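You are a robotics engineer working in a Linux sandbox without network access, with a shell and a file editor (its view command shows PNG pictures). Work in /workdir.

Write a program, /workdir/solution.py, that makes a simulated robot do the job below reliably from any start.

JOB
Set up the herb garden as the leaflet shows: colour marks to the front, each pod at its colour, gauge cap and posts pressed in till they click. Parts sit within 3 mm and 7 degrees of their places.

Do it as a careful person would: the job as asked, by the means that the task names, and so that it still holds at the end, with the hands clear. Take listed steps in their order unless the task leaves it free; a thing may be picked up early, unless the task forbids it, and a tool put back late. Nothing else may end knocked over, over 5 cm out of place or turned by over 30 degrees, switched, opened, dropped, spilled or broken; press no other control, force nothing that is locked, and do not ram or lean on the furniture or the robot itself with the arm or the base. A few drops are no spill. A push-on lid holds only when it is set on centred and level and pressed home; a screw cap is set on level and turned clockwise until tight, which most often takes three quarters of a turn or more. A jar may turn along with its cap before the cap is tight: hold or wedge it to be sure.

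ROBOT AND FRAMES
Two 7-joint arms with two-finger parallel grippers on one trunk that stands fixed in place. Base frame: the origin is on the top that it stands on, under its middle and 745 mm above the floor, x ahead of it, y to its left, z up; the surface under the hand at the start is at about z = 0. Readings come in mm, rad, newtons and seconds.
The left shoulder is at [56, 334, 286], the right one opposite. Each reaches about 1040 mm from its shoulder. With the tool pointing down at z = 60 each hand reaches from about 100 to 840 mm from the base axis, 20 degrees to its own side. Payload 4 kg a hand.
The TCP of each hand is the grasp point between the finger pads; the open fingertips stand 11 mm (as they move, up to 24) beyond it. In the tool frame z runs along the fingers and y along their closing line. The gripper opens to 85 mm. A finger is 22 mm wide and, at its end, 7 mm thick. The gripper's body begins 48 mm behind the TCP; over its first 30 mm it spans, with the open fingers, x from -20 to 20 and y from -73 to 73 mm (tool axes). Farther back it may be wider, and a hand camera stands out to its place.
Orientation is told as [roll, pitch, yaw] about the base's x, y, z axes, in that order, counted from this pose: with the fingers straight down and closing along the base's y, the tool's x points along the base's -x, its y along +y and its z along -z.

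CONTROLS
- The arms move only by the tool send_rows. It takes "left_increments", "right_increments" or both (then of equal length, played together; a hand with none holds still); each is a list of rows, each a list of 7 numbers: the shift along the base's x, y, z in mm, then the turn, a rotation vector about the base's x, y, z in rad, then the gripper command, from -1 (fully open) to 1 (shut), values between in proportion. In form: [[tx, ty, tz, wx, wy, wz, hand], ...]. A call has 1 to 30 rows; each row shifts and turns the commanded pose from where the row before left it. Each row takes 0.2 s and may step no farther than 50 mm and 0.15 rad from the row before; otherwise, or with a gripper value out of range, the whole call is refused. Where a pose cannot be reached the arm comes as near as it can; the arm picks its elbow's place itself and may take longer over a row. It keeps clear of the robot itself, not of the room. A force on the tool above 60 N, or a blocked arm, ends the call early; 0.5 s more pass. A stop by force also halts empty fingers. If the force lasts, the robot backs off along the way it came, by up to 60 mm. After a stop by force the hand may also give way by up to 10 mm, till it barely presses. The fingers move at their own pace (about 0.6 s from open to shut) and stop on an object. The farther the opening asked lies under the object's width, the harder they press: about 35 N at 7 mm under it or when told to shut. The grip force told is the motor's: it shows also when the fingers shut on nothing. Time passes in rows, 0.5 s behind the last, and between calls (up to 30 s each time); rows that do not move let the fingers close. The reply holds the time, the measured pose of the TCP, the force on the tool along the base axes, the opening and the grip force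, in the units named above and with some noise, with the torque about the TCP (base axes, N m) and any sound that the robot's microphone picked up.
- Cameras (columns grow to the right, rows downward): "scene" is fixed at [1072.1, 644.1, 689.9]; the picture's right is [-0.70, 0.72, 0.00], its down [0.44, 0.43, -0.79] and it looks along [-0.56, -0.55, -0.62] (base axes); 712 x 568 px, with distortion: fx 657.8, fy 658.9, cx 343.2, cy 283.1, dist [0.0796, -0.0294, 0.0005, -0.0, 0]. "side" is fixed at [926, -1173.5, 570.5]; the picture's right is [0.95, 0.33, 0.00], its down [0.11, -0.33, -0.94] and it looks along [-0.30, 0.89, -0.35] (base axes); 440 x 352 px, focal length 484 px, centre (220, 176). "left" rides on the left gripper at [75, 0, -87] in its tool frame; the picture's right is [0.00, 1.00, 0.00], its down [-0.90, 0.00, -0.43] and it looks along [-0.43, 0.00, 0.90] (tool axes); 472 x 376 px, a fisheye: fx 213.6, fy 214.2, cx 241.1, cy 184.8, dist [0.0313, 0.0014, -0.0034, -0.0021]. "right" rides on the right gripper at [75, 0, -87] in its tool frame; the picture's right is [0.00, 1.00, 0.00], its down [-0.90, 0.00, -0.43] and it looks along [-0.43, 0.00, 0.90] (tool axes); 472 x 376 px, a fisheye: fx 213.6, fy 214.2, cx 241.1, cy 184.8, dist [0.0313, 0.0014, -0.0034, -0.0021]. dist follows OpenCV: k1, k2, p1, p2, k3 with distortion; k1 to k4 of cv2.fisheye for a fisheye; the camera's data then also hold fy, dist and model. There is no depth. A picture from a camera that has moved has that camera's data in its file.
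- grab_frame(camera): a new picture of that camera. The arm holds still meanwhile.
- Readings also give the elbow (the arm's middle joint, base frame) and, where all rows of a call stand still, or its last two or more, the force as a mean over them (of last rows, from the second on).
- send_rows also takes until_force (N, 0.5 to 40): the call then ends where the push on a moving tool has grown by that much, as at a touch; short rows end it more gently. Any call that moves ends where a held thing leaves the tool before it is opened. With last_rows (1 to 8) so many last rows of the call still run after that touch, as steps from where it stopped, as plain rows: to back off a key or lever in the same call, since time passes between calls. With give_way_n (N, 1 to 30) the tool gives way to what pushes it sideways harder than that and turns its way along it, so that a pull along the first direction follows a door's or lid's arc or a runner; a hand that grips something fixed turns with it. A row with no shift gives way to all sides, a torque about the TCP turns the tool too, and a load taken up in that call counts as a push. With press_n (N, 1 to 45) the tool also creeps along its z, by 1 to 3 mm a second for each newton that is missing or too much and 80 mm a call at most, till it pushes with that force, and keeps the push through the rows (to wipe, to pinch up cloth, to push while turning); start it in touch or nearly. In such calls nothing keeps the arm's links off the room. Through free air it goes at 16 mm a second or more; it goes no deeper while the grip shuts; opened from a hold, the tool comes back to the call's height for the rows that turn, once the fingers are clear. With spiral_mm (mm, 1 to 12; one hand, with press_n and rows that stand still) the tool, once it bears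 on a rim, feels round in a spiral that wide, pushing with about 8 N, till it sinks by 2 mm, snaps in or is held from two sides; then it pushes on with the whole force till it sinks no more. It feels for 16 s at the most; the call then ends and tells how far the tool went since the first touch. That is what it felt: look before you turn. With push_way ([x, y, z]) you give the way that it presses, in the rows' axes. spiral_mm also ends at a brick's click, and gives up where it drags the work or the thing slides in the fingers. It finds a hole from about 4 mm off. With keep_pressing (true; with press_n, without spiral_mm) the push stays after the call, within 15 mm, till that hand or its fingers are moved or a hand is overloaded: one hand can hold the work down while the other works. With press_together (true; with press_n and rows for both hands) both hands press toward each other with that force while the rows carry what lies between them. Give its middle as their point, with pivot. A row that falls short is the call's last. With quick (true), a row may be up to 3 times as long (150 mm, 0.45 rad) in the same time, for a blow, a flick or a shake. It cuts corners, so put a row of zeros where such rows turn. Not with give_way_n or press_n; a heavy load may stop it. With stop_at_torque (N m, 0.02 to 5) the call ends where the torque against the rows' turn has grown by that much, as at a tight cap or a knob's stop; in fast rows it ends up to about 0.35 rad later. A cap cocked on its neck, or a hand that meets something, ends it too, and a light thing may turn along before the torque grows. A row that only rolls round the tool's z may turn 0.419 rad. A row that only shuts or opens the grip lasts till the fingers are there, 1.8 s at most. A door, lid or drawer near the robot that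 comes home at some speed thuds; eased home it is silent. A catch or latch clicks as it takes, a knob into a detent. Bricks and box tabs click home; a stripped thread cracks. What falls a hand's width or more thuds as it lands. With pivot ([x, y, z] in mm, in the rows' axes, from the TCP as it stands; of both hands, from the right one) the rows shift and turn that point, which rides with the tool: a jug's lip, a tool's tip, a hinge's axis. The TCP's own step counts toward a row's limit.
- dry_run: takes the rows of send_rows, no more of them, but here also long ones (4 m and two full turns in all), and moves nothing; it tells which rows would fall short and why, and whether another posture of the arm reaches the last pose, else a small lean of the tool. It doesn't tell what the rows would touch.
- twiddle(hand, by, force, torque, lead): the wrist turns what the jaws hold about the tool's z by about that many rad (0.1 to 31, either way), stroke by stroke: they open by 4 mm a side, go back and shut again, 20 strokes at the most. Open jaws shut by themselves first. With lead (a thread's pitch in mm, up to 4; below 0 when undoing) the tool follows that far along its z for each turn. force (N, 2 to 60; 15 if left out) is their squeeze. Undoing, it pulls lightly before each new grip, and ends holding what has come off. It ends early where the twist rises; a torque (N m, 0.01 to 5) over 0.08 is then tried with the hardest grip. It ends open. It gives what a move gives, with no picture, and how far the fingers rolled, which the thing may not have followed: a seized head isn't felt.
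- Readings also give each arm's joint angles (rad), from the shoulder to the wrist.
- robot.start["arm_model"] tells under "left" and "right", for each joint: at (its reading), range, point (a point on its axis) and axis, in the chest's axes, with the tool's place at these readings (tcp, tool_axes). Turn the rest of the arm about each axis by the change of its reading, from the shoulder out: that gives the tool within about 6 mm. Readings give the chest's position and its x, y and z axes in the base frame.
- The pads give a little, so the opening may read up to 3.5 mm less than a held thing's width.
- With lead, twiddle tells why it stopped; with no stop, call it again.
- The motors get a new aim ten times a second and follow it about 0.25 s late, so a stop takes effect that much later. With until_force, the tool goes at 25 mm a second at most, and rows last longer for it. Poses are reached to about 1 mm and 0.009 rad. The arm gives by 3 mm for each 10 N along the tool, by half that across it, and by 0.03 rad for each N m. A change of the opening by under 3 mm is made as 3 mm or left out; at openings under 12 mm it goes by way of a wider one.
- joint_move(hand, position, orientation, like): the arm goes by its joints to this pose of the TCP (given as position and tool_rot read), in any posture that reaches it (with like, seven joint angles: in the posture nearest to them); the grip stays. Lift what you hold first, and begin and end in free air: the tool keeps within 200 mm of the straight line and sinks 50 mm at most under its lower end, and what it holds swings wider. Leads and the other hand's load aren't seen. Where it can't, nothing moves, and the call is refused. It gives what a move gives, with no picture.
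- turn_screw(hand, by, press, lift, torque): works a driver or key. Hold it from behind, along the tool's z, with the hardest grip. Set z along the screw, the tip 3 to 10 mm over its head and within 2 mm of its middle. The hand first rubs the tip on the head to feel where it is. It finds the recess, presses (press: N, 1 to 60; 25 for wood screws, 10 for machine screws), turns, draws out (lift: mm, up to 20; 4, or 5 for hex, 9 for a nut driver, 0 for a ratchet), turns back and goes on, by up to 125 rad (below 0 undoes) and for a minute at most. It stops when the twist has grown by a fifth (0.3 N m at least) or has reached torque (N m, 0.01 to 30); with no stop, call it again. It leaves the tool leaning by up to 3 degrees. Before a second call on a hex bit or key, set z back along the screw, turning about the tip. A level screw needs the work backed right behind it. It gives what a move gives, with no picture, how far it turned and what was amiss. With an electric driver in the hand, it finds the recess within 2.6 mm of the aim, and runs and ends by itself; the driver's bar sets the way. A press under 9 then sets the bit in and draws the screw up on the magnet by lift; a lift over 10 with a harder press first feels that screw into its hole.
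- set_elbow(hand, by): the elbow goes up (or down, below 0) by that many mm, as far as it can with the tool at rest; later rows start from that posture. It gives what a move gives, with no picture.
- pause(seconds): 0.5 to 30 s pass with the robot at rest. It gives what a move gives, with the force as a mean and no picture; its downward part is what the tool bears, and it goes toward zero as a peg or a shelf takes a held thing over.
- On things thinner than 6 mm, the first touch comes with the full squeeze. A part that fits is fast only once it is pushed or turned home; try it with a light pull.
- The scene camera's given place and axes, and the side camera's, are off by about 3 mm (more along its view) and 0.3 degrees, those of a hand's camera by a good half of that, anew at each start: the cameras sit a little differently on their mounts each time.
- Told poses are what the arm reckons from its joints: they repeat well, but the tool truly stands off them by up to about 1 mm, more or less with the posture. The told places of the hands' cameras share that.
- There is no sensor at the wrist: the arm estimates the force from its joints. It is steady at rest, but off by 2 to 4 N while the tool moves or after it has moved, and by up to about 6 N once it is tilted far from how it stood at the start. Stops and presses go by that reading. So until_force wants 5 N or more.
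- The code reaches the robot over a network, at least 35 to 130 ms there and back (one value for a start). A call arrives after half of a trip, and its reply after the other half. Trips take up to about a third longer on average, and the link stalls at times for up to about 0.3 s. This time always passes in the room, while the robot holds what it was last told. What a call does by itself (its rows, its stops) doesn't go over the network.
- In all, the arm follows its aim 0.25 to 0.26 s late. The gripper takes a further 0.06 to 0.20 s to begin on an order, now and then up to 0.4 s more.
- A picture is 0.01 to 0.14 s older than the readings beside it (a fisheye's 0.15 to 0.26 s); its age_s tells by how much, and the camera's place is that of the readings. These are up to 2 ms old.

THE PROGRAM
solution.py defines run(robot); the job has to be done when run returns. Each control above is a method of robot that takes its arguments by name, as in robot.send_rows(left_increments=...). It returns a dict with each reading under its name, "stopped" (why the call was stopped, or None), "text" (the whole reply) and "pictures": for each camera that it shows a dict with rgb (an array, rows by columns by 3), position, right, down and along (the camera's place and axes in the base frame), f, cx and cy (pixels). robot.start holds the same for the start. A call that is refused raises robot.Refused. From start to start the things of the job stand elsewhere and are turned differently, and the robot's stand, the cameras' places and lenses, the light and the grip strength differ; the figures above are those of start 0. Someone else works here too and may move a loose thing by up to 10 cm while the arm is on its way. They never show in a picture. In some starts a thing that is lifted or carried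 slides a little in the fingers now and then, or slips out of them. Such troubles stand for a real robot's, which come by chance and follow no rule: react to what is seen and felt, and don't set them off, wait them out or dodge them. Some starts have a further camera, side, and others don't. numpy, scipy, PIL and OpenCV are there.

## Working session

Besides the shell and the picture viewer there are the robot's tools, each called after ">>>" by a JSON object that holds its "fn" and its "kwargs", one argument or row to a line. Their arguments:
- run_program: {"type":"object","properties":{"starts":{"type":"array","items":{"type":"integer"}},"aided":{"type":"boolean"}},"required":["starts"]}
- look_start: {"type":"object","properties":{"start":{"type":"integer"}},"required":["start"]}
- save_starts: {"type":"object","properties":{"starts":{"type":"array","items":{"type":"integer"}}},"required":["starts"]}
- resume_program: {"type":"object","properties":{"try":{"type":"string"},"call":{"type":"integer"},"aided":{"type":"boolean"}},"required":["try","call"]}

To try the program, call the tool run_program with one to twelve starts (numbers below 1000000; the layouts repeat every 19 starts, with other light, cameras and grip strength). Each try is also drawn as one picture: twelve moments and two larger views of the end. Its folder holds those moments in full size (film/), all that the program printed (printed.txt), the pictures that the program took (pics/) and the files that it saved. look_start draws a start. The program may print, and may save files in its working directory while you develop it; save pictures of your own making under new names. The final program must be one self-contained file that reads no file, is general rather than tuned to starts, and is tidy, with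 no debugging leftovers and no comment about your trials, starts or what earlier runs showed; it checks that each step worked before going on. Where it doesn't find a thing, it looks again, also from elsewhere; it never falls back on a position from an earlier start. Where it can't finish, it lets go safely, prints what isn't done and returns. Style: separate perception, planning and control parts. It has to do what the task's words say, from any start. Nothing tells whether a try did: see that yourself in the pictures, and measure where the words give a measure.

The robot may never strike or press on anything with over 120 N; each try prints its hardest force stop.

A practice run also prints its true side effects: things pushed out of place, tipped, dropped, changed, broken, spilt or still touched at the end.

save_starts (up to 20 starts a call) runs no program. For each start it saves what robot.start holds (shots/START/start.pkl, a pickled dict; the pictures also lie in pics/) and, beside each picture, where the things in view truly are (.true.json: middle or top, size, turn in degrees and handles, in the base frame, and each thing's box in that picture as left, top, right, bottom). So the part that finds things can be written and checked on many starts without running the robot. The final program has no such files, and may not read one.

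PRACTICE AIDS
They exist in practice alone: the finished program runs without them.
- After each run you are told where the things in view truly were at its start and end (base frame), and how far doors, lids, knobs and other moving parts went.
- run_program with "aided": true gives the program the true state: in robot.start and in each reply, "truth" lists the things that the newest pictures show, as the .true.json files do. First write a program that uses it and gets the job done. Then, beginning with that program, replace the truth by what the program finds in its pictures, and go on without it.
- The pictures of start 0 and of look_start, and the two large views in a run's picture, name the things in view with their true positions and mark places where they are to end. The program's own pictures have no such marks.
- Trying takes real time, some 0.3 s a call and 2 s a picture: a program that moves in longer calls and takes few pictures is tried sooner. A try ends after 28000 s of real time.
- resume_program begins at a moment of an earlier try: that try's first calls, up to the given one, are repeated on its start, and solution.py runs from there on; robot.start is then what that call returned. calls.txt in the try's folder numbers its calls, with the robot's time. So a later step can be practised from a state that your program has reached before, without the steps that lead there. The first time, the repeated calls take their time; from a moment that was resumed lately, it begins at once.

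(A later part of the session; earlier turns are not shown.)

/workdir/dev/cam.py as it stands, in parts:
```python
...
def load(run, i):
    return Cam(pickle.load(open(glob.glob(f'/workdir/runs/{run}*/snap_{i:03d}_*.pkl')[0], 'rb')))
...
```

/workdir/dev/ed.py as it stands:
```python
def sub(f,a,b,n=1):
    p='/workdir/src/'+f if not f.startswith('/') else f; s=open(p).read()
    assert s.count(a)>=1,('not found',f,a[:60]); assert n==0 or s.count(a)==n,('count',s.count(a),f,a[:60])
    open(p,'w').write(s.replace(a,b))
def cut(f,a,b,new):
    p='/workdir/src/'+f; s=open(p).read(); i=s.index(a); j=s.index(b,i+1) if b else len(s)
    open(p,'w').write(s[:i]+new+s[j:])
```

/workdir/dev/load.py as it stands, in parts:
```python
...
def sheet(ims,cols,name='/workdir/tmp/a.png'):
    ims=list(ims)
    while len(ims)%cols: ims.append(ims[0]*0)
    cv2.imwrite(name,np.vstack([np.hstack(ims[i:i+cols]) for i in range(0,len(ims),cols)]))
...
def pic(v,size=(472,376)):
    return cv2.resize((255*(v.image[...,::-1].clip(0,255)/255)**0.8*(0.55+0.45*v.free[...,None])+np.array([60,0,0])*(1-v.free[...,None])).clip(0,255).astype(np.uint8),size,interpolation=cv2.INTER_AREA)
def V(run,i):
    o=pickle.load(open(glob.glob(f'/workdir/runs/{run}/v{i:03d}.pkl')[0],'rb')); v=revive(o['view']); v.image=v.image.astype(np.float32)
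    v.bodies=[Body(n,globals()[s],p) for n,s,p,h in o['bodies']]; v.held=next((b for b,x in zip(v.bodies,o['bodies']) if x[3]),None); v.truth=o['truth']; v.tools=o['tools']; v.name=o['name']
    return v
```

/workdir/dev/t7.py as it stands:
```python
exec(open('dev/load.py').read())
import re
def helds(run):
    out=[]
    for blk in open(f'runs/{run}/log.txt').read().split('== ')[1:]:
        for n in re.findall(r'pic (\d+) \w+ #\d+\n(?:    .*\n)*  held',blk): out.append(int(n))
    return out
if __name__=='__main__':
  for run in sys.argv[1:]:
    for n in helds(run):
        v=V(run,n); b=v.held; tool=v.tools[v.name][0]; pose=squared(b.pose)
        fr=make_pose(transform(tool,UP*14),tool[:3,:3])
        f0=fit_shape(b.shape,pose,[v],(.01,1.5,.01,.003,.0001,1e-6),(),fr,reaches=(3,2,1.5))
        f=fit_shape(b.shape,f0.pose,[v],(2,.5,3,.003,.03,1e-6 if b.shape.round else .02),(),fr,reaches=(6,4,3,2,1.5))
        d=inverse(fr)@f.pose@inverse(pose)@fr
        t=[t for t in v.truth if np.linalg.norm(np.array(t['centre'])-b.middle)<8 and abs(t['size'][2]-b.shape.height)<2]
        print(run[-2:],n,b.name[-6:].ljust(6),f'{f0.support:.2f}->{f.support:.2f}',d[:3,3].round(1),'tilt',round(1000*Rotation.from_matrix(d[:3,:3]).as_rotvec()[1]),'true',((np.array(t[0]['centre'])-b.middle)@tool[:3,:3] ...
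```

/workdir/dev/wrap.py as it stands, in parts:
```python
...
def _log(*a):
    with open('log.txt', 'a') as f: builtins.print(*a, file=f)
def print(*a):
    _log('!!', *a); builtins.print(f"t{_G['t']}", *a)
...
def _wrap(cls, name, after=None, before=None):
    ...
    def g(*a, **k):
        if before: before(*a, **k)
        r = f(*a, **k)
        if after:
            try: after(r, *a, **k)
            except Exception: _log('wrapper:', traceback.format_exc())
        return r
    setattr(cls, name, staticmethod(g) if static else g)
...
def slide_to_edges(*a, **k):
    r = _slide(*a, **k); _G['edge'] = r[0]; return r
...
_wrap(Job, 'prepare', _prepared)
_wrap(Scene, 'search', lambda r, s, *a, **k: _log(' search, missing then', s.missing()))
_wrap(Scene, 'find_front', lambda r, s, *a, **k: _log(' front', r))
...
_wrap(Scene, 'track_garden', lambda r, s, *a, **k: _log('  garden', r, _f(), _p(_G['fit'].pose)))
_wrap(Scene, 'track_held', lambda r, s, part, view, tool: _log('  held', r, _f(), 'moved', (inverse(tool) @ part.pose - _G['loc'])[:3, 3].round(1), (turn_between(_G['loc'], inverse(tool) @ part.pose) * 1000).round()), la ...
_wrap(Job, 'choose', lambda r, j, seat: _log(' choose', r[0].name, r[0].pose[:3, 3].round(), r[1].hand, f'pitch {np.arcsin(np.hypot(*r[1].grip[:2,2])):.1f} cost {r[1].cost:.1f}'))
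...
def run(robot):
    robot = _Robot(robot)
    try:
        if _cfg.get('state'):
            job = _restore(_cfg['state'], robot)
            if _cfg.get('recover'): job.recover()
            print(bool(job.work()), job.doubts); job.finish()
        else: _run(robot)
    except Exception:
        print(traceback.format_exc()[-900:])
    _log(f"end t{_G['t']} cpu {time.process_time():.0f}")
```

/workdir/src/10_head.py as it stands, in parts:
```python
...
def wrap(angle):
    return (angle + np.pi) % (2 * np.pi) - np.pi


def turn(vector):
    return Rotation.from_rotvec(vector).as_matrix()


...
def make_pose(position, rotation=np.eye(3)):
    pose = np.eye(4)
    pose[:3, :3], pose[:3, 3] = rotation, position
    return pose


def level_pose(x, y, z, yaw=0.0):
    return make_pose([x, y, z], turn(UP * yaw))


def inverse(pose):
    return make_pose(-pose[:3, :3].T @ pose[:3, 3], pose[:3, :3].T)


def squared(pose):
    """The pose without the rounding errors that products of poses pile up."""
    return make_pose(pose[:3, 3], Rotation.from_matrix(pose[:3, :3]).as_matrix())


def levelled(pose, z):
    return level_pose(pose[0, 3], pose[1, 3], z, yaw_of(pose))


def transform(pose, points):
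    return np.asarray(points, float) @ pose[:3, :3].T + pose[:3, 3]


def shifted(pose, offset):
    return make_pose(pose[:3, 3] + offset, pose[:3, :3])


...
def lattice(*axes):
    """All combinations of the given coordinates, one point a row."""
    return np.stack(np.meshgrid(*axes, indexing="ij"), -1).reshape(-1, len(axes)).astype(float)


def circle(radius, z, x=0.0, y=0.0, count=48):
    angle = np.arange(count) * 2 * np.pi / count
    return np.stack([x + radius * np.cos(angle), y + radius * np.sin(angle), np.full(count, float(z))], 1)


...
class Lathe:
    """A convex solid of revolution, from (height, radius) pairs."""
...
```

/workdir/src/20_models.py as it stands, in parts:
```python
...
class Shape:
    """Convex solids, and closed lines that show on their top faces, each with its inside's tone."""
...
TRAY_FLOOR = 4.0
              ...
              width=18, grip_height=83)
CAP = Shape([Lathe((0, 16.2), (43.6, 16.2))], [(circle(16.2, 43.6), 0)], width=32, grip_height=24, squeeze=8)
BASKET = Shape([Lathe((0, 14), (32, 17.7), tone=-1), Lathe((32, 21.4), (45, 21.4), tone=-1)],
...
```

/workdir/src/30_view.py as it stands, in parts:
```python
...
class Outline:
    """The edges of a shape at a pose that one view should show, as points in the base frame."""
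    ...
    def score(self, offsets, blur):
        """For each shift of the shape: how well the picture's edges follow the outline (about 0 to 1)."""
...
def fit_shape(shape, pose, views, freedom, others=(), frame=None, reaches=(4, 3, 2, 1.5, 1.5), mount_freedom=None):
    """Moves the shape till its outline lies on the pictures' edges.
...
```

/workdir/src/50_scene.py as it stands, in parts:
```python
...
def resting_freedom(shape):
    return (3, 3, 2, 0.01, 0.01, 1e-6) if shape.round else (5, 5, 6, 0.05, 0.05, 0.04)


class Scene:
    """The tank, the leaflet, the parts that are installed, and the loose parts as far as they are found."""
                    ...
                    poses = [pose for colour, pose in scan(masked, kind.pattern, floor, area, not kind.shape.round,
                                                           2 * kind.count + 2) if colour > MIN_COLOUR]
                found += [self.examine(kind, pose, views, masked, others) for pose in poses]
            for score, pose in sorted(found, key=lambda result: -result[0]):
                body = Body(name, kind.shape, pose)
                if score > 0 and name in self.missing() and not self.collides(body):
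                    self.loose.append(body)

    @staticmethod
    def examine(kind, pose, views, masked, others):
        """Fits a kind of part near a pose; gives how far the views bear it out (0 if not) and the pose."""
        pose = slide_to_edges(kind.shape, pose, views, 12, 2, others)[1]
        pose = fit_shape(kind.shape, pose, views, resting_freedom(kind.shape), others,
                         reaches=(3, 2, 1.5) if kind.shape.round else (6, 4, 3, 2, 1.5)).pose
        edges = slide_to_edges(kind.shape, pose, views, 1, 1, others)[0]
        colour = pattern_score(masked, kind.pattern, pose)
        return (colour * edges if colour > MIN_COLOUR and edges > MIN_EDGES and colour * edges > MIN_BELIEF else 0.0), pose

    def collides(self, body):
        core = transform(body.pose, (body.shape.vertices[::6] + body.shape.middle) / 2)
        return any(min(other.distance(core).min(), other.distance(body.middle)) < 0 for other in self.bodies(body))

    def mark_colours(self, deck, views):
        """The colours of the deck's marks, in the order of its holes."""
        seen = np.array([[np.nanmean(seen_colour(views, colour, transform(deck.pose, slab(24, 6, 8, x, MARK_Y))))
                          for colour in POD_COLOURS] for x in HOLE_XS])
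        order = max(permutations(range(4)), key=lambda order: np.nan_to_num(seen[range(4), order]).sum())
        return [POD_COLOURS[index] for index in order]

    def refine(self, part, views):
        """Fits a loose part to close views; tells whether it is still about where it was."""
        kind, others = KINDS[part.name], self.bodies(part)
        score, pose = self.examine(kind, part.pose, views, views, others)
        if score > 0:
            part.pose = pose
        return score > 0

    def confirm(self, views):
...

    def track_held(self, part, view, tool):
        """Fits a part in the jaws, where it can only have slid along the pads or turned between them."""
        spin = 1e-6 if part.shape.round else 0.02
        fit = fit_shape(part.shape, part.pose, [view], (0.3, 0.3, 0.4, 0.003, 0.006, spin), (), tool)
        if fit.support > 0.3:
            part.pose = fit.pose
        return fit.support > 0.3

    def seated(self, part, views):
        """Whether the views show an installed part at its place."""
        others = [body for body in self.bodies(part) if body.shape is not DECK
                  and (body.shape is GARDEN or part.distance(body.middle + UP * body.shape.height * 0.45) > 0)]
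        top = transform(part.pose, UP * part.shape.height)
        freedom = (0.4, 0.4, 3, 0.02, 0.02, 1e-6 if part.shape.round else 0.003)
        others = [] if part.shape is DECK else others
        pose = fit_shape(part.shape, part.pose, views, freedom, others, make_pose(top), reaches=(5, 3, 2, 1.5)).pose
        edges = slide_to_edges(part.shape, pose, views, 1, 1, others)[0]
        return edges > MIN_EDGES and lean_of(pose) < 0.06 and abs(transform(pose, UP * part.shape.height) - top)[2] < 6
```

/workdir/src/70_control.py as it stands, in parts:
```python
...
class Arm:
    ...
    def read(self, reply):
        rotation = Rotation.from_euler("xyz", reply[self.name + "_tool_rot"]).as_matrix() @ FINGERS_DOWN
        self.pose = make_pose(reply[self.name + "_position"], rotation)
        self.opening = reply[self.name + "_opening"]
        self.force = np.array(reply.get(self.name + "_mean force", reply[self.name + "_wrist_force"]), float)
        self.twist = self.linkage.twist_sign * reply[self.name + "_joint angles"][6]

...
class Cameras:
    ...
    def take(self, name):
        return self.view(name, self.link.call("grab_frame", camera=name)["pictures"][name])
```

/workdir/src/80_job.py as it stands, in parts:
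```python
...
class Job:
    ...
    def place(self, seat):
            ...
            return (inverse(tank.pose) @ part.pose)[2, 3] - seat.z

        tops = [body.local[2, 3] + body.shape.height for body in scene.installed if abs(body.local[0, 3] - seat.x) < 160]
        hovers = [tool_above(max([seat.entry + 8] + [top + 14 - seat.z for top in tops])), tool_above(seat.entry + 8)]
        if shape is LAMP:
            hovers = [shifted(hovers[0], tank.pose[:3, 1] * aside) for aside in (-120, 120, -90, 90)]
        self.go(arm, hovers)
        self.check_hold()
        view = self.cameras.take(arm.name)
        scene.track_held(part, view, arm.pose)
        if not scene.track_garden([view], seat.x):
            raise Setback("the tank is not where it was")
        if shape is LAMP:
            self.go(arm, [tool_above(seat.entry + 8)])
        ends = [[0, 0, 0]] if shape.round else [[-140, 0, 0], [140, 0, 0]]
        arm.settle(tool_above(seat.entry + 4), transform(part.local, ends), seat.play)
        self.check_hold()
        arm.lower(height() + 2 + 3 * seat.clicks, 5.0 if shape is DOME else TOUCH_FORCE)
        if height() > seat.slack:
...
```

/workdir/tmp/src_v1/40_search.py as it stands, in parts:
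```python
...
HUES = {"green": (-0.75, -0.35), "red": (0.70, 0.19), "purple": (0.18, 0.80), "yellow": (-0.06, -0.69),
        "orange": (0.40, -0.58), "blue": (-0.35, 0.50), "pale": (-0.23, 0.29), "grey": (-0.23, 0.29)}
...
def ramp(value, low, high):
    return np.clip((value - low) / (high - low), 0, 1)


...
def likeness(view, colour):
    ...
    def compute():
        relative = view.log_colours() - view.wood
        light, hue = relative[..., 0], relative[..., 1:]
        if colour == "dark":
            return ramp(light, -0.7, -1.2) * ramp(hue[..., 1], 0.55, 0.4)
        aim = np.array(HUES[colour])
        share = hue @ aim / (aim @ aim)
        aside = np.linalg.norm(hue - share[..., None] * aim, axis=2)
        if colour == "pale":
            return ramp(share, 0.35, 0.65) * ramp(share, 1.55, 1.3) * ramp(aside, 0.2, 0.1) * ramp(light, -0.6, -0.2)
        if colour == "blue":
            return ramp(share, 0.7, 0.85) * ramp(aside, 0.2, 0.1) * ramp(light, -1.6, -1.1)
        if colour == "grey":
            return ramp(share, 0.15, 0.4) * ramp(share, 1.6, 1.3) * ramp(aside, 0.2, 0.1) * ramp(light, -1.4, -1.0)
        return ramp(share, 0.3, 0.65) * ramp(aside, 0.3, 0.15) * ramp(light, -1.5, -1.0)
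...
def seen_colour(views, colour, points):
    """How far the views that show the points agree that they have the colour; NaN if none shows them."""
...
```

```bash
cd /workdir && cat > tmp/e1.py <<'E'
exec(open('/workdir/dev/ed.py').read())
cut('20_models.py','CAP = Shape','POST =','''CAP = Shape([Lathe((0, 16.3), (41, 16.2)), Lathe((41, 15.8), (44, 15.7), (44.7, 15))], width=32, grip_height=24, squeeze=8)
BASKET = Shape([Lathe((0, 14), (32, 18.4), tone=-1), Lathe((32, 21.6), (41.5, 21.6), (45, 20.2), tone=-1)],
               [(circle(17.7, 45), -1)], width=43, grip_height=34)
POD = Shape([Lathe((0, 10.6), (40, 14.6)), Lathe((40, 14.3), (54, 14.3))], [(circle(14.3, 54), 0)],
            width=28.6, grip_height=44.5)
DOME = Shape([Lathe((0, 23.6), (28, 22.7), (34, 22), (39, 16.3), (42.5, 9.5), (44, 0.5))],
             width=49, grip_height=12, squeeze=4, softness=1.6)
DOME_SHELL = Shape([Lathe((0, 24.2), (28, 24), (32, 22.8), (36, 20), (39, 16.6), (41.5, 12.2), (43, 7.9), (44, 0.5))])
''')
cut('50_scene.py','    def track_held','    def seated','''    @staticmethod
    def track_held(part, view, tool):
        """Fits a part in the jaws, where it can only have slid along the pads or turned between them."""
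        shape, pads = DOME_SHELL if part.shape is DOME else part.shape, tool @ level_pose(0, 0, 14)
        spin = 1e-6 if shape.round else 0.02
        fit = fit_shape(shape, part.pose, [view], (0.4, 1.0, 0.5, 0.003, 0.006, spin), (), pads, (3, 2, 1.5))
        slides = lattice(np.arange(-9, 10), (0,), np.arange(-9, 16)) @ tool[:3, :3].T
        trials = []
        for tilt in np.linspace(-1, 1, 21) * min(0.3, 28 / shape.radius):
            pose = pads @ make_pose([0, 0, 0], turn([0, tilt, 0])) @ inverse(pads) @ fit.pose
            outline = Outline(shape, pose, view)
            scores = outline.score(slides, 0.6) / max(len(outline.points), 1) - 0.002 * np.linalg.norm(slides, axis=1)
            trials.append((scores.max() - 0.1 * abs(tilt), shifted(pose, slides[np.argmax(scores)])))
        trials.sort(key=lambda trial: -trial[0])
        slid = max((fit_shape(shape, pose, [view], (1, 0.5, 1, 0.003, 0.015, spin), (), pads, (3, 2, 1.5))
                    for _, pose in trials[:4]), key=lambda fit: fit.support)
        fit = slid if slid.support > fit.support + 0.18 else fit
        if fit.support > 0.3:
            part.pose = fit.pose
        return fit.support > 0.3

''')
E
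python tmp/e1.py; cat > dev/t9.py <<'E'
exec(open('dev/t7.py').read().split("if __name__")[0])
rng=np.random.default_rng(0); res={}
t0=time.time()
for run in sys.argv[1:]:
    for n in helds(run):
        if run=='009_start2' and 83<n<95: continue
        v=V(run,n); b=v.held; tool=v.tools[v.name][0]; b.pose=p0=squared(b.pose); pads=tool@level_pose(0,0,14)
        ok=Scene.track_held(b,v,tool); ref=b.pose; d=inverse(pads)@ref@inverse(p0)@pads
        if not ok or np.linalg.norm(d[[0,2],3])>1.5 or abs(d[0,2])>.02: print(run,n,b.name,ok,d[:3,3].round(1),round(d[0,2],3))
        for k in range(4):
            tilt=rng.normal()*min(.08,7/b.shape.radius)*(k%2); b.pose=pads@make_pose([rng.normal()*2.5,0,-rng.normal()*3-3],turn([0,tilt,0]))@inverse(pads)@ref
            ok=Scene.track_held(b,v,tool); e=(b.pose-ref)[:3,3]
            res.setdefault(b.name.split()[-1],[]).append((np.hypot(*e[:2]),abs(e[2]),abs((inverse(ref)@b.pose)[:2,2]).max()*100,ok))
for k,r in res.items():
    r=np.array(r); print(k,len(r),'lateral',np.percentile(r[:,0],[50,80,95]).round(1),'z',np.percentile(r[:,1],[50,80,95]).round(1),'tilt%',np.percentile(r[:,2],[50,80,95]).round(1),'ok',r[:,3].mean().round(2))
print(time.time()-t0)
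E
python dev/t9.py 008_start0 009_start1 009_start2
```

```text
008_start0 24 float True [-3.   0.3  3.8] 0.004
008_start0 29 cap True [-1.6 -0.5 -0.8] 0.006
008_start0 74 dome True [ 1.5  0.7 -0.5] 0.0
008_start0 89 dome True [-0.1  0.4  3. ] 0.029
009_start1 27 cap True [-5.1  0.4 -3. ] -0.06
deck 12 lateral [0.2 1.5 2.4] z [0.1 0.2 1.9] tilt% [0.3 0.5 0.5] ok 1.0
float 12 lateral [2.3 2.8 4.4] z [3.4 5.3 6. ] tilt% [0.4 1.  6.1] ok 1.0
cap 12 lateral [0.5 2.9 5.9] z [0.6 1.8 3.6] tilt% [0.6 2.  4.3] ok 1.0
basket 48 lateral [0.9 1.3 1.9] z [1.  1.5 1.9] tilt% [0.4 1.1 2.8] ok 1.0
pod 48 lateral [ 0.8  1.4 13.1] z [1.  1.8 6.8] tilt% [ 0.6  2.8 33.9] ok 1.0
dome 48 lateral [0.9 1.7 3.5] z [1.5 3.3 5.7] tilt% [ 3.1 11.5 14.8] ok 0.98
post 24 lateral [1.1 2.7 7.4] z [3.2 6.  7.9] tilt% [0.5 3.9 6.5] ok 1.0
lamp 12 lateral [1.4 4.3 5.5] z [0.8 4.1 6.7] tilt% [0.7 2.4 4.1] ok 1.0
88.55167555809021
```

```bash
cd /workdir && cat > tmp/e1.py <<'E'
exec(open('/workdir/dev/ed.py').read())
sub('50_scene.py','fit = slid if slid.support > fit.support + 0.18 else fit','fit = slid if slid.support > fit.support + 0.27 else fit')
sub('50_scene.py','''    return (3, 3, 2, 0.01, 0.01, 1e-6) if shape.round''','''    return (3, 3, 0.4, 0.01, 0.01, 1e-6) if shape.round''')
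sub('50_scene.py','''        pose = slide_to_edges(kind.shape, pose, views, 12, 2, others)[1]
''','''        if kind.shape.round:
            foot = transform(pose, circle(kind.shape.width / 2 + 12, 0))
            pose = levelled(pose, 0 if np.nansum(seen_colour(views, "wood", foot)) > 0.6 * len(foot) else TRAY_FLOOR)
        pose = slide_to_edges(kind.shape, pose, views, 12, 2, others)[1]
''')
sub('40_search.py','''        aim = np.array(HUES[colour])
''','''        if colour == "wood":
            return ramp(np.linalg.norm(hue, axis=2), 0.25, 0.15) * ramp(light, -1.0, -0.7)
        aim = np.array(HUES[colour])
''')
sub('80_job.py','''        view = self.cameras.take(arm.name)
        scene.track_held''','''        view = self.cameras.take(arm.name)
        self.cameras.take(self.cameras.fixed[0])
        scene.track_held''')
E
python tmp/e1.py; dev/build.sh dev/wrap.py; df -h /workdir | tail -1; du -sh runs/009_start1
```

```text
1834 solution.py
/dev/vda        252G  2.2G   79G   3% /
146M	runs/009_start1
```

>>> {"fn": "run_program", "kwargs": {
  "starts": [3,4,5,6,7,8],
  "aided": true
}}

```text
start 3: the program ran to its end; ended at 97 s after 54 calls; force stops 0; side effects: herb deck is still touched; picture: runs/010_start3/film.png
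truly, at the start (base frame, mm): herb garden tank middle [483.0, 21.0, 35.0], turned -78.0 degrees; planting deck middle [505.0, -376.0, 24.0], turned -179.0 degrees; level float middle [402.0, 349.0, 51.0], turned 88.0 degrees; pod basket middle [657.0, 267.0, 27.0], turned 88.0 degrees; basil pod middle [531.0, 346.0, 31.0], turned 88.0 degrees; pod dome middle [661.0, 417.0, 26.0], turned 88.0 degrees; pod basket middle [598.0, 259.0, 27.0], turned 89.0 degrees; chive pod middle [659.0, 342.0, 31.0], turned 88.0 degrees; pod dome middle [598.0, 419.0, 26.0], turned 88.0 degrees; pod basket middle [529.0, 271.0, 27.0], turned 88.0 degrees; dill pod middle [467.0, 347.0, 31.0], turned 88.0 degrees; pod dome middle [534.0, 421.0, 26.0], turned 88.0 degrees; pod basket middle [465.0, 272.0, 27.0], turned 88.0 degrees; chilli pod middle [595.0, 344.0, 31.0], turned 88.0 degrees; pod dome middle [470.0, 422.0, 26.0], turned 88.0 degrees; grow lamp middle [530.0, -261.0, 28.0], turned -179.0 degrees
truly, at the end (base frame, mm): herb garden tank middle [483.0, 21.0, 35.0], turned -78.0 degrees; planting deck middle [481.0, 20.0, 90.0], turned -78.0 degrees; level float middle [402.0, 349.0, 51.0], turned 88.0 degrees; pod basket middle [657.0, 267.0, 27.0], turned 88.0 degrees; basil pod middle [531.0, 346.0, 31.0], turned 88.0 degrees; pod dome middle [661.0, 417.0, 26.0], turned 88.0 degrees; pod basket middle [598.0, 259.0, 27.0], turned 89.0 degrees; chive pod middle [659.0, 342.0, 31.0], turned 88.0 degrees; pod dome middle [598.0, 419.0, 26.0], turned 88.0 degrees; pod basket middle [529.0, 271.0, 27.0], turned 88.0 degrees; dill pod middle [467.0, 347.0, 31.0], turned 88.0 degrees; pod dome middle [534.0, 421.0, 26.0], turned 88.0 degrees; pod basket middle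 [465.0, 272.0, 27.0], turned 88.0 degrees; chilli pod middle [595.0, 344.0, 31.0], turned 88.0 degrees; pod dome middle [470.0, 422.0, 26.0], turned 88.0 degrees; grow lamp middle [530.0, -261.0, 28.0], turned -179.0 degrees
t97.2 seats or self.persist(self.prepare)) and all(self.persist(self.install, seat) for seat in self.seats)
                                                              ~~~~~~~~~~~~^^^^^^^^^^^^^^^^^^^^
  File "solution.py", line 1674, in persist
    step(*arguments)
    ~~~~^^^^^^^^^^^^
  File "solution.py", line 1802, in _install
    _log(f"== {seat.name} {seat.x} t{_G['t']} cpu {time.process_time():.0f}"); _inst(j, seat); _save(None, j)
                                                                               ~~~~~^^^^^^^^^
  File "solution.py", line 1643, in install
    arm = self.place(seat)
  File "solution.py", line 1586, in place
    scene.track_held(part, view, arm.pose)
    ~~~~~~~~~~~~~~~~^^^^^^^^^^^^^^^^^^^^^^
  File "solution.py", line 1743, in g
    if before: before(*a, **k)
               ~~~~~~^^^^^^^^^
TypeError: <lambda>() missing 1 required positional argument: 'tool'

start 4: the program ran to its end; ended at 96 s after 52 calls; force stops 0; side effects: herb deck is still touched; picture: runs/010_start4/film.png
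truly, at the start (base frame, mm): herb garden tank middle [517.0, 72.0, 35.0], turned 23.0 degrees; planting deck middle [495.0, -329.0, 24.0], turned 174.0 degrees; level float middle [392.0, 349.0, 51.0], turned 94.0 degrees; pod basket middle [654.0, 293.0, 27.0], turned 94.0 degrees; basil pod middle [521.0, 358.0, 31.0], turned 94.0 degrees; pod dome middle [643.0, 442.0, 26.0], turned 94.0 degrees; pod basket middle [590.0, 288.0, 27.0], turned 94.0 degrees; chive pod middle [648.0, 367.0, 31.0], turned 94.0 degrees; pod dome middle [579.0, 438.0, 26.0], turned 94.0 degrees; pod basket middle [526.0, 283.0, 27.0], turned 94.0 degrees; dill pod middle [457.0, 353.0, 31.0], turned 94.0 degrees; pod dome middle [515.0, 433.0, 26.0], turned 94.0 degrees; pod basket middle [462.0, 279.0, 27.0], turned 94.0 degrees; chilli pod middle [585.0, 363.0, 31.0], turned 94.0 degrees; pod dome middle [451.0, 428.0, 26.0], turned 94.0 degrees; grow lamp middle [535.0, -217.0, 28.0], turned 174.0 degrees
truly, at the end (base frame, mm): herb garden tank middle [517.0, 72.0, 35.0], turned 23.0 degrees; planting deck middle [517.0, 71.0, 89.0], turned 23.0 degrees; level float middle [392.0, 349.0, 51.0], turned 94.0 degrees; pod basket middle [654.0, 293.0, 27.0], turned 94.0 degrees; basil pod middle [521.0, 358.0, 31.0], turned 94.0 degrees; pod dome middle [643.0, 442.0, 26.0], turned 94.0 degrees; pod basket middle [590.0, 288.0, 27.0], turned 94.0 degrees; chive pod middle [648.0, 367.0, 31.0], turned 94.0 degrees; pod dome middle [579.0, 438.0, 26.0], turned 94.0 degrees; pod basket middle [526.0, 283.0, 27.0], turned 94.0 degrees; dill pod middle [457.0, 353.0, 31.0], turned 94.0 degrees; pod dome middle [515.0, 433.0, 26.0], turned 94.0 degrees; pod basket middle [462.0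, 279.0, 27.0], turned 94.0 degrees; chilli pod middle [585.0, 363.0, 31.0], turned 94.0 degrees; pod dome middle [451.0, 428.0, 26.0], turned 94.0 degrees; grow lamp middle [535.0, -217.0, 28.0], turned 174.0 degrees
t95.9 seats or self.persist(self.prepare)) and all(self.persist(self.install, seat) for seat in self.seats)
                                                              ~~~~~~~~~~~~^^^^^^^^^^^^^^^^^^^^
  File "solution.py", line 1674, in persist
    step(*arguments)
    ~~~~^^^^^^^^^^^^
  File "solution.py", line 1802, in _install
    _log(f"== {seat.name} {seat.x} t{_G['t']} cpu {time.process_time():.0f}"); _inst(j, seat); _save(None, j)
                                                                               ~~~~~^^^^^^^^^
  File "solution.py", line 1643, in install
    arm = self.place(seat)
  File "solution.py", line 1586, in place
    scene.track_held(part, view, arm.pose)
    ~~~~~~~~~~~~~~~~^^^^^^^^^^^^^^^^^^^^^^
  File "solution.py", line 1743, in g
    if before: before(*a, **k)
               ~~~~~~^^^^^^^^^
TypeError: <lambda>() missing 1 required positional argument: 'tool'

start 5: the program ran to its end; ended at 80 s after 48 calls; force stops 0; side effects: herb deck is still touched; picture: runs/010_start5/film.png
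truly, at the start (base frame, mm): herb garden tank middle [551.0, -6.0, 35.0], turned 110.0 degrees; planting deck middle [468.0, -392.0, 24.0], turned -180.0 degrees; level float middle [389.0, 347.0, 51.0], turned 92.0 degrees; pod basket middle [649.0, 283.0, 27.0], turned 92.0 degrees; basil pod middle [517.0, 353.0, 31.0], turned 92.0 degrees; pod dome middle [642.0, 433.0, 26.0], turned 92.0 degrees; pod basket middle [585.0, 280.0, 27.0], turned 92.0 degrees; chive pod middle [645.0, 358.0, 31.0], turned 92.0 degrees; pod dome middle [578.0, 430.0, 26.0], turned 92.0 degrees; pod basket middle [521.0, 278.0, 27.0], turned 92.0 degrees; dill pod middle [454.0, 350.0, 31.0], turned 92.0 degrees; pod dome middle [514.0, 428.0, 26.0], turned 92.0 degrees; pod basket middle [457.0, 275.0, 27.0], turned 92.0 degrees; chilli pod middle [581.0, 355.0, 31.0], turned 92.0 degrees; pod dome middle [450.0, 425.0, 26.0], turned 92.0 degrees; grow lamp middle [495.0, -277.0, 28.0], turned -180.0 degrees
truly, at the end (base frame, mm): herb garden tank middle [551.0, -6.0, 35.0], turned 110.0 degrees; planting deck middle [552.0, -5.0, 90.0], turned 110.0 degrees; level float middle [389.0, 347.0, 51.0], turned 92.0 degrees; pod basket middle [649.0, 283.0, 27.0], turned 92.0 degrees; basil pod middle [517.0, 353.0, 31.0], turned 92.0 degrees; pod dome middle [642.0, 433.0, 26.0], turned 92.0 degrees; pod basket middle [585.0, 280.0, 27.0], turned 92.0 degrees; chive pod middle [645.0, 358.0, 31.0], turned 92.0 degrees; pod dome middle [578.0, 430.0, 26.0], turned 92.0 degrees; pod basket middle [521.0, 278.0, 27.0], turned 92.0 degrees; dill pod middle [454.0, 350.0, 31.0], turned 92.0 degrees; pod dome middle [514.0, 428.0, 26.0], turned 92.0 degrees; pod basket middle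 [457.0, 275.0, 27.0], turned 92.0 degrees; chilli pod middle [581.0, 355.0, 31.0], turned 92.0 degrees; pod dome middle [450.0, 425.0, 26.0], turned 92.0 degrees; grow lamp middle [495.0, -277.0, 28.0], turned -180.0 degrees
t79.4 seats or self.persist(self.prepare)) and all(self.persist(self.install, seat) for seat in self.seats)
                                                              ~~~~~~~~~~~~^^^^^^^^^^^^^^^^^^^^
  File "solution.py", line 1674, in persist
    step(*arguments)
    ~~~~^^^^^^^^^^^^
  File "solution.py", line 1802, in _install
    _log(f"== {seat.name} {seat.x} t{_G['t']} cpu {time.process_time():.0f}"); _inst(j, seat); _save(None, j)
                                                                               ~~~~~^^^^^^^^^
  File "solution.py", line 1643, in install
    arm = self.place(seat)
  File "solution.py", line 1586, in place
    scene.track_held(part, view, arm.pose)
    ~~~~~~~~~~~~~~~~^^^^^^^^^^^^^^^^^^^^^^
  File "solution.py", line 1743, in g
    if before: before(*a, **k)
               ~~~~~~^^^^^^^^^
TypeError: <lambda>() missing 1 required positional argument: 'tool'

start 6: the program ran to its end; ended at 91 s after 50 calls; force stops 0; side effects: herb deck is still touched; picture: runs/010_start6/film.png
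truly, at the start (base frame, mm): herb garden tank middle [499.0, 14.0, 35.0], turned 129.0 degrees; planting deck middle [489.0, -395.0, 24.0], turned -176.0 degrees; level float middle [388.0, 345.0, 51.0], turned 90.0 degrees; pod basket middle [645.0, 270.0, 27.0], turned 90.0 degrees; basil pod middle [517.0, 345.0, 31.0], turned 90.0 degrees; pod dome middle [645.0, 420.0, 26.0], turned 90.0 degrees; pod basket middle [581.0, 270.0, 27.0], turned 90.0 degrees; chive pod middle [645.0, 345.0, 31.0], turned 90.0 degrees; pod dome middle [581.0, 420.0, 26.0], turned 90.0 degrees; pod basket middle [517.0, 270.0, 27.0], turned 90.0 degrees; dill pod middle [453.0, 345.0, 31.0], turned 90.0 degrees; pod dome middle [517.0, 420.0, 26.0], turned 90.0 degrees; pod basket middle [453.0, 270.0, 27.0], turned 90.0 degrees; chilli pod middle [581.0, 345.0, 31.0], turned 90.0 degrees; pod dome middle [446.0, 411.0, 26.0], turned -22.0 degrees; grow lamp middle [522.0, -253.0, 28.0], turned 15.0 degrees
truly, at the end (base frame, mm): herb garden tank middle [499.0, 14.0, 35.0], turned 129.0 degrees; planting deck middle [500.0, 14.0, 89.0], turned 129.0 degrees; level float middle [388.0, 345.0, 51.0], turned 90.0 degrees; pod basket middle [645.0, 270.0, 27.0], turned 90.0 degrees; basil pod middle [517.0, 345.0, 31.0], turned 90.0 degrees; pod dome middle [645.0, 420.0, 26.0], turned 90.0 degrees; pod basket middle [581.0, 270.0, 27.0], turned 90.0 degrees; chive pod middle [645.0, 345.0, 31.0], turned 90.0 degrees; pod dome middle [581.0, 420.0, 26.0], turned 90.0 degrees; pod basket middle [517.0, 270.0, 27.0], turned 90.0 degrees; dill pod middle [453.0, 345.0, 31.0], turned 90.0 degrees; pod dome middle [517.0, 420.0, 26.0], turned 90.0 degrees; pod basket middle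 [453.0, 270.0, 27.0], turned 90.0 degrees; chilli pod middle [581.0, 345.0, 31.0], turned 90.0 degrees; pod dome middle [446.0, 411.0, 26.0], turned -22.0 degrees; grow lamp middle [522.0, -253.0, 28.0], turned 15.0 degrees
t91.0 seats or self.persist(self.prepare)) and all(self.persist(self.install, seat) for seat in self.seats)
                                                              ~~~~~~~~~~~~^^^^^^^^^^^^^^^^^^^^
  File "solution.py", line 1674, in persist
    step(*arguments)
    ~~~~^^^^^^^^^^^^
  File "solution.py", line 1802, in _install
    _log(f"== {seat.name} {seat.x} t{_G['t']} cpu {time.process_time():.0f}"); _inst(j, seat); _save(None, j)
                                                                               ~~~~~^^^^^^^^^
  File "solution.py", line 1643, in install
    arm = self.place(seat)
  File "solution.py", line 1586, in place
    scene.track_held(part, view, arm.pose)
    ~~~~~~~~~~~~~~~~^^^^^^^^^^^^^^^^^^^^^^
  File "solution.py", line 1743, in g
    if before: before(*a, **k)
               ~~~~~~^^^^^^^^^
TypeError: <lambda>() missing 1 required positional argument: 'tool'

start 7: the program ran to its end; ended at 97 s after 52 calls; force stops 0; side effects: herb deck is still touched; picture: runs/010_start7/film.png
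truly, at the start (base frame, mm): herb garden tank middle [526.0, 151.0, 35.0], turned 13.0 degrees; planting deck middle [491.0, -243.0, 24.0], turned -179.0 degrees; level float middle [385.0, 448.0, 51.0], turned 89.0 degrees; pod basket middle [640.0, 369.0, 27.0], turned 89.0 degrees; basil pod middle [514.0, 446.0, 31.0], turned 89.0 degrees; pod dome middle [643.0, 519.0, 26.0], turned 89.0 degrees; pod basket middle [580.0, 348.0, 27.0], turned -98.0 degrees; chive pod middle [642.0, 444.0, 31.0], turned 89.0 degrees; pod dome middle [579.0, 520.0, 26.0], turned 89.0 degrees; pod basket middle [512.0, 371.0, 27.0], turned 89.0 degrees; dill pod middle [450.0, 447.0, 31.0], turned 89.0 degrees; pod dome middle [515.0, 521.0, 26.0], turned 89.0 degrees; pod basket middle [448.0, 372.0, 27.0], turned 89.0 degrees; chilli pod middle [578.0, 445.0, 31.0], turned 89.0 degrees; pod dome middle [451.0, 522.0, 26.0], turned 89.0 degrees; grow lamp middle [516.0, -128.0, 28.0], turned -179.0 degrees
truly, at the end (base frame, mm): herb garden tank middle [526.0, 151.0, 35.0], turned 13.0 degrees; planting deck middle [527.0, 154.0, 89.0], turned 13.0 degrees; level float middle [385.0, 448.0, 51.0], turned 89.0 degrees; pod basket middle [640.0, 369.0, 27.0], turned 89.0 degrees; basil pod middle [514.0, 446.0, 31.0], turned 89.0 degrees; pod dome middle [643.0, 519.0, 26.0], turned 89.0 degrees; pod basket middle [580.0, 348.0, 27.0], turned -98.0 degrees; chive pod middle [642.0, 444.0, 31.0], turned 89.0 degrees; pod dome middle [579.0, 520.0, 26.0], turned 89.0 degrees; pod basket middle [512.0, 371.0, 27.0], turned 89.0 degrees; dill pod middle [450.0, 447.0, 31.0], turned 89.0 degrees; pod dome middle [515.0, 521.0, 26.0], turned 89.0 degrees; pod basket middle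 [448.0, 372.0, 27.0], turned 89.0 degrees; chilli pod middle [578.0, 445.0, 31.0], turned 89.0 degrees; pod dome middle [451.0, 522.0, 26.0], turned 89.0 degrees; grow lamp middle [516.0, -128.0, 28.0], turned -179.0 degrees
t97.2 seats or self.persist(self.prepare)) and all(self.persist(self.install, seat) for seat in self.seats)
                                                              ~~~~~~~~~~~~^^^^^^^^^^^^^^^^^^^^
  File "solution.py", line 1674, in persist
    step(*arguments)
    ~~~~^^^^^^^^^^^^
  File "solution.py", line 1802, in _install
    _log(f"== {seat.name} {seat.x} t{_G['t']} cpu {time.process_time():.0f}"); _inst(j, seat); _save(None, j)
                                                                               ~~~~~^^^^^^^^^
  File "solution.py", line 1643, in install
    arm = self.place(seat)
  File "solution.py", line 1586, in place
    scene.track_held(part, view, arm.pose)
    ~~~~~~~~~~~~~~~~^^^^^^^^^^^^^^^^^^^^^^
  File "solution.py", line 1743, in g
    if before: before(*a, **k)
               ~~~~~~^^^^^^^^^
TypeError: <lambda>() missing 1 required positional argument: 'tool'

start 8: the program ran to its end; ended at 139 s after 90 calls; force stops 0; side effects: herb deck is still touched; picture: runs/010_start8/film.png
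truly, at the start (base frame, mm): herb garden tank middle [560.0, 64.0, 35.0], turned -83.0 degrees; planting deck middle [502.0, -315.0, 24.0], turned 178.0 degrees; level float middle [388.0, 389.0, 51.0], turned 89.0 degrees; pod basket middle [644.0, 311.0, 27.0], turned 89.0 degrees; basil pod middle [517.0, 388.0, 31.0], turned 89.0 degrees; pod dome middle [646.0, 461.0, 26.0], turned 89.0 degrees; pod basket middle [580.0, 312.0, 27.0], turned 89.0 degrees; chive pod middle [645.0, 386.0, 31.0], turned 89.0 degrees; pod dome middle [582.0, 462.0, 26.0], turned 89.0 degrees; pod basket middle [516.0, 313.0, 27.0], turned 89.0 degrees; dill pod middle [453.0, 389.0, 31.0], turned 89.0 degrees; pod dome middle [518.0, 463.0, 26.0], turned 89.0 degrees; pod basket middle [439.0, 312.0, 27.0], turned -109.0 degrees; chilli pod middle [581.0, 387.0, 31.0], turned 89.0 degrees; pod dome middle [454.0, 464.0, 26.0], turned 89.0 degrees; grow lamp middle [535.0, -202.0, 28.0], turned 178.0 degrees
truly, at the end (base frame, mm): herb garden tank middle [560.0, 64.0, 35.0], turned -83.0 degrees; planting deck middle [559.0, 63.0, 91.0], turned -83.0 degrees; level float middle [388.0, 389.0, 51.0], turned 89.0 degrees; pod basket middle [644.0, 311.0, 27.0], turned 89.0 degrees; basil pod middle [517.0, 388.0, 31.0], turned 89.0 degrees; pod dome middle [646.0, 461.0, 26.0], turned 89.0 degrees; pod basket middle [580.0, 312.0, 27.0], turned 89.0 degrees; chive pod middle [645.0, 386.0, 31.0], turned 89.0 degrees; pod dome middle [582.0, 462.0, 26.0], turned 89.0 degrees; pod basket middle [516.0, 313.0, 27.0], turned 89.0 degrees; dill pod middle [453.0, 389.0, 31.0], turned 89.0 degrees; pod dome middle [518.0, 463.0, 26.0], turned 89.0 degrees; pod basket middle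 [439.0, 312.0, 27.0], turned -109.0 degrees; chilli pod middle [581.0, 387.0, 31.0], turned 89.0 degrees; pod dome middle [454.0, 464.0, 26.0], turned 89.0 degrees; grow lamp middle [535.0, -202.0, 28.0], turned 178.0 degrees
t77.0 Setback: the tank's front is not to be seen.
t138.4 seats or self.persist(self.prepare)) and all(self.persist(self.install, seat) for seat in self.seats)
                                                              ~~~~~~~~~~~~^^^^^^^^^^^^^^^^^^^^
  File "solution.py", line 1674, in persist
    step(*arguments)
    ~~~~^^^^^^^^^^^^
  File "solution.py", line 1802, in _install
    _log(f"== {seat.name} {seat.x} t{_G['t']} cpu {time.process_time():.0f}"); _inst(j, seat); _save(None, j)
                                                                               ~~~~~^^^^^^^^^
  File "solution.py", line 1643, in install
    arm = self.place(seat)
  File "solution.py", line 1586, in place
    scene.track_held(part, view, arm.pose)
    ~~~~~~~~~~~~~~~~^^^^^^^^^^^^^^^^^^^^^^
  File "solution.py", line 1743, in g
    if before: before(*a, **k)
               ~~~~~~^^^^^^^^^
TypeError: <lambda>() missing 1 required positional argument: 'tool'
```

```bash
cd /workdir; python - <<'E'
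exec(open('/workdir/dev/ed.py').read())
f='/workdir/dev/wrap.py'
sub(f,"lambda r, s, part, view, tool:","lambda r, part, view, tool:")
sub(f,"lambda s, part, view, tool:","lambda part, view, tool:")
sub(f,"        if before: before(*a, **k)\n","        try: before and before(*a, **k)\n        except Exception: _log('wrapper:', traceback.format_exc()[-200:])\n")
sub(f,"except Exception: _log('wrapper:', traceback.format_exc())\n","except Exception: _log('wrapper:', traceback.format_exc()[-200:])\n")
sub(f,"print(traceback.format_exc()[-900:])","_log(traceback.format_exc()); print(traceback.format_exc()[-200:])")
E
for r in runs/010_*; do echo $r $(stat -c %y $r/v001.pkl $r/log.txt | cut -c12-19); grep -E "search|front|calib|^tank|ODD|end t" $r/log.txt | sed -E 's/\(array.*tank//; s/search, missing then//; s/  +/ /g' | tr '\n' ';' | cut -c1-700; echo; done
```

```text
runs/010_start3 13:04:59 13:07:05
 calib 1.00/1.00/1845 [482. 20.5 -0.2] yaw 102.10 tilt [-0. 0.]; calib 0.99/0.99/1816 [482.6 20.2 -0.2] yaw 102.13 tilt [-0. -0.]; ['green pod', 'purple pod', 'yellow pod', 'red pod', 'basket', 'dome', 'float', 'post']; []; front False; front True; front True;tank [482.6 20.2 -0.2] yaw -77.87 tilt [-0. -0.] missing [] ['green pod', 'purple pod', 'yellow pod', 'red pod'];end t97.2 cpu 32;

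runs/010_start4 13:04:49 13:06:54
 calib 0.99/0.99/1849 [517.4 71. -0.1] yaw 22.70 tilt [-0. -0.]; calib 0.99/0.98/1836 [517.1 72.9 -0.3] yaw 22.75 tilt [-0. -0.]; ['green pod', 'purple pod', 'yellow pod', 'red pod', 'basket', 'dome', 'float', 'post']; []; front True; front True; front True;tank [517.1 72.9 -0.3] yaw 22.75 tilt [-0. -0.] missing [] ['green pod', 'purple pod', 'yellow pod', 'red pod'];end t95.9 cpu 31;

runs/010_start5 13:04:43 13:06:31
 calib 0.96/0.86/1801 [551. -5.5 -0.4] yaw 110.04 tilt [0. 0.]; ['green pod', 'purple pod', 'yellow pod', 'red pod', 'basket', 'dome', 'float', 'post']; calib 1.00/0.99/1845 [551.3 -5. -0.4] yaw 110.05 tilt [0. 0.]; []; front True; front True; front True;tank [551.3 -5. -0.4] yaw 110.05 tilt [0. 0.] missing [] ['green pod', 'purple pod', 'yellow pod', 'red pod'];end t79.4 cpu 32;

runs/010_start6 13:05:00 13:06:59
 calib 0.99/0.99/1872 [499.8 13.5 0.2] yaw 128.96 tilt [-0. 0.]; calib 0.99/0.98/1804 [499.8 14.1 0.2] yaw 128.82 tilt [-0. 0.]; ['green pod', 'purple pod', 'yellow pod', 'red pod', 'basket', 'dome', 'float', 'post']; []; front True; front True; front True;tank [499.8 14.1 0.2] yaw 128.82 tilt [-0. 0.] missing [] ['green pod', 'purple pod', 'yellow pod', 'red pod'];end t91.0 cpu 31;

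runs/010_start7 13:04:49 13:06:55
 calib 0.94/0.93/1864 [525.1 151.7 0.5] yaw 13.02 tilt [ 1. -0.]; calib 0.91/0.89/1829 [525.6 152.3 0.5] yaw 13.18 tilt [ 1. -0.]; ['green pod', 'purple pod', 'yellow pod', 'red pod', 'basket', 'dome', 'float', 'post']; []; front True; front True; front True;tank [525.6 152.3 0.5] yaw 13.18 tilt [ 1. -0.] missing [] ['green pod', 'purple pod', 'yellow pod', 'red pod'];end t97.2 cpu 32;

runs/010_start8 13:04:48 13:07:46
 calib 0.90/0.69/1835 [557.9 64.3 -0.1] yaw 97.21 tilt [0. 0.]; calib 0.97/0.97/1823 [559.2 63.9 -0. ] yaw 96.97 tilt [ 0. -0.]; ['green pod', 'purple pod', 'yellow pod', 'red pod', 'basket', 'dome', 'float', 'post']; []; front False; front False; front False;!! Setback: the tank's front is not to be seen.; calib 0.97/0.97/1828 [558.7 63.2 -0. ] yaw -82.82 tilt [0. 0.]; []; []; front True; front True; front True;tank [558.7 63.2 -0. ] yaw -82.82 tilt [0. 0.] missing [] ['green pod', 'purple pod', 'yellow pod', 'red pod'];end t138.4 cpu 44;
```

```bash
cd /workdir && grep -nE "pic|front|calib" runs/010_start8/log.txt | cut -c1-30 | tr '\n' ' ' | cut -c1-900; python - <<'E'
exec(open('dev/load.py').read())
sheet([pic(V('010_start8',n)) for n in (4,5,9,17,18,19)],3)
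E
```

```text
4:  pic 1 left #4 6:  pic 2 left #6 8:  pic 3 left #8 9: calib 0.90/0.69/1835 (array 10:  pic 4 scene #9 11:  pic 5 side #10 14:  pic 6 right #14 16:  pic 7 right #16 18:  pic 8 right #18 19: calib 0.97/0.97/1823 (arra 21:  pic 9 right #21 23:  pic 10 right #24 24:  pic 11 scene #25 27:  pic 12 left #28 29:  pic 13 left #31 31:  pic 14 left #34 33:  pic 15 left #37 34:  pic 16 scene #38 36: front False 38:  pic 17 left #41 39: front False 41:  pic 18 left #43 42: front False 43:!! Setback: the tank's fron 47:  pic 19 left #46 48:  pic 20 scene #47 51:  pic 21 left #49 53:  pic 22 left #51 55:  pic 23 left #53 56: calib 0.97/0.97/1828 (arra 57:  pic 24 scene #54 58:  pic 25 side #55 60:  pic 26 right #58 62:  pic 27 right #60 63:  pic 28 scene #61 66:  pic 29 right #63 73:  pic 30 right #71 75:  pic 31 right #73 77:  pic 32 right #76 78:  pic 33 scene #77 80: front True 81: front True 82:
```

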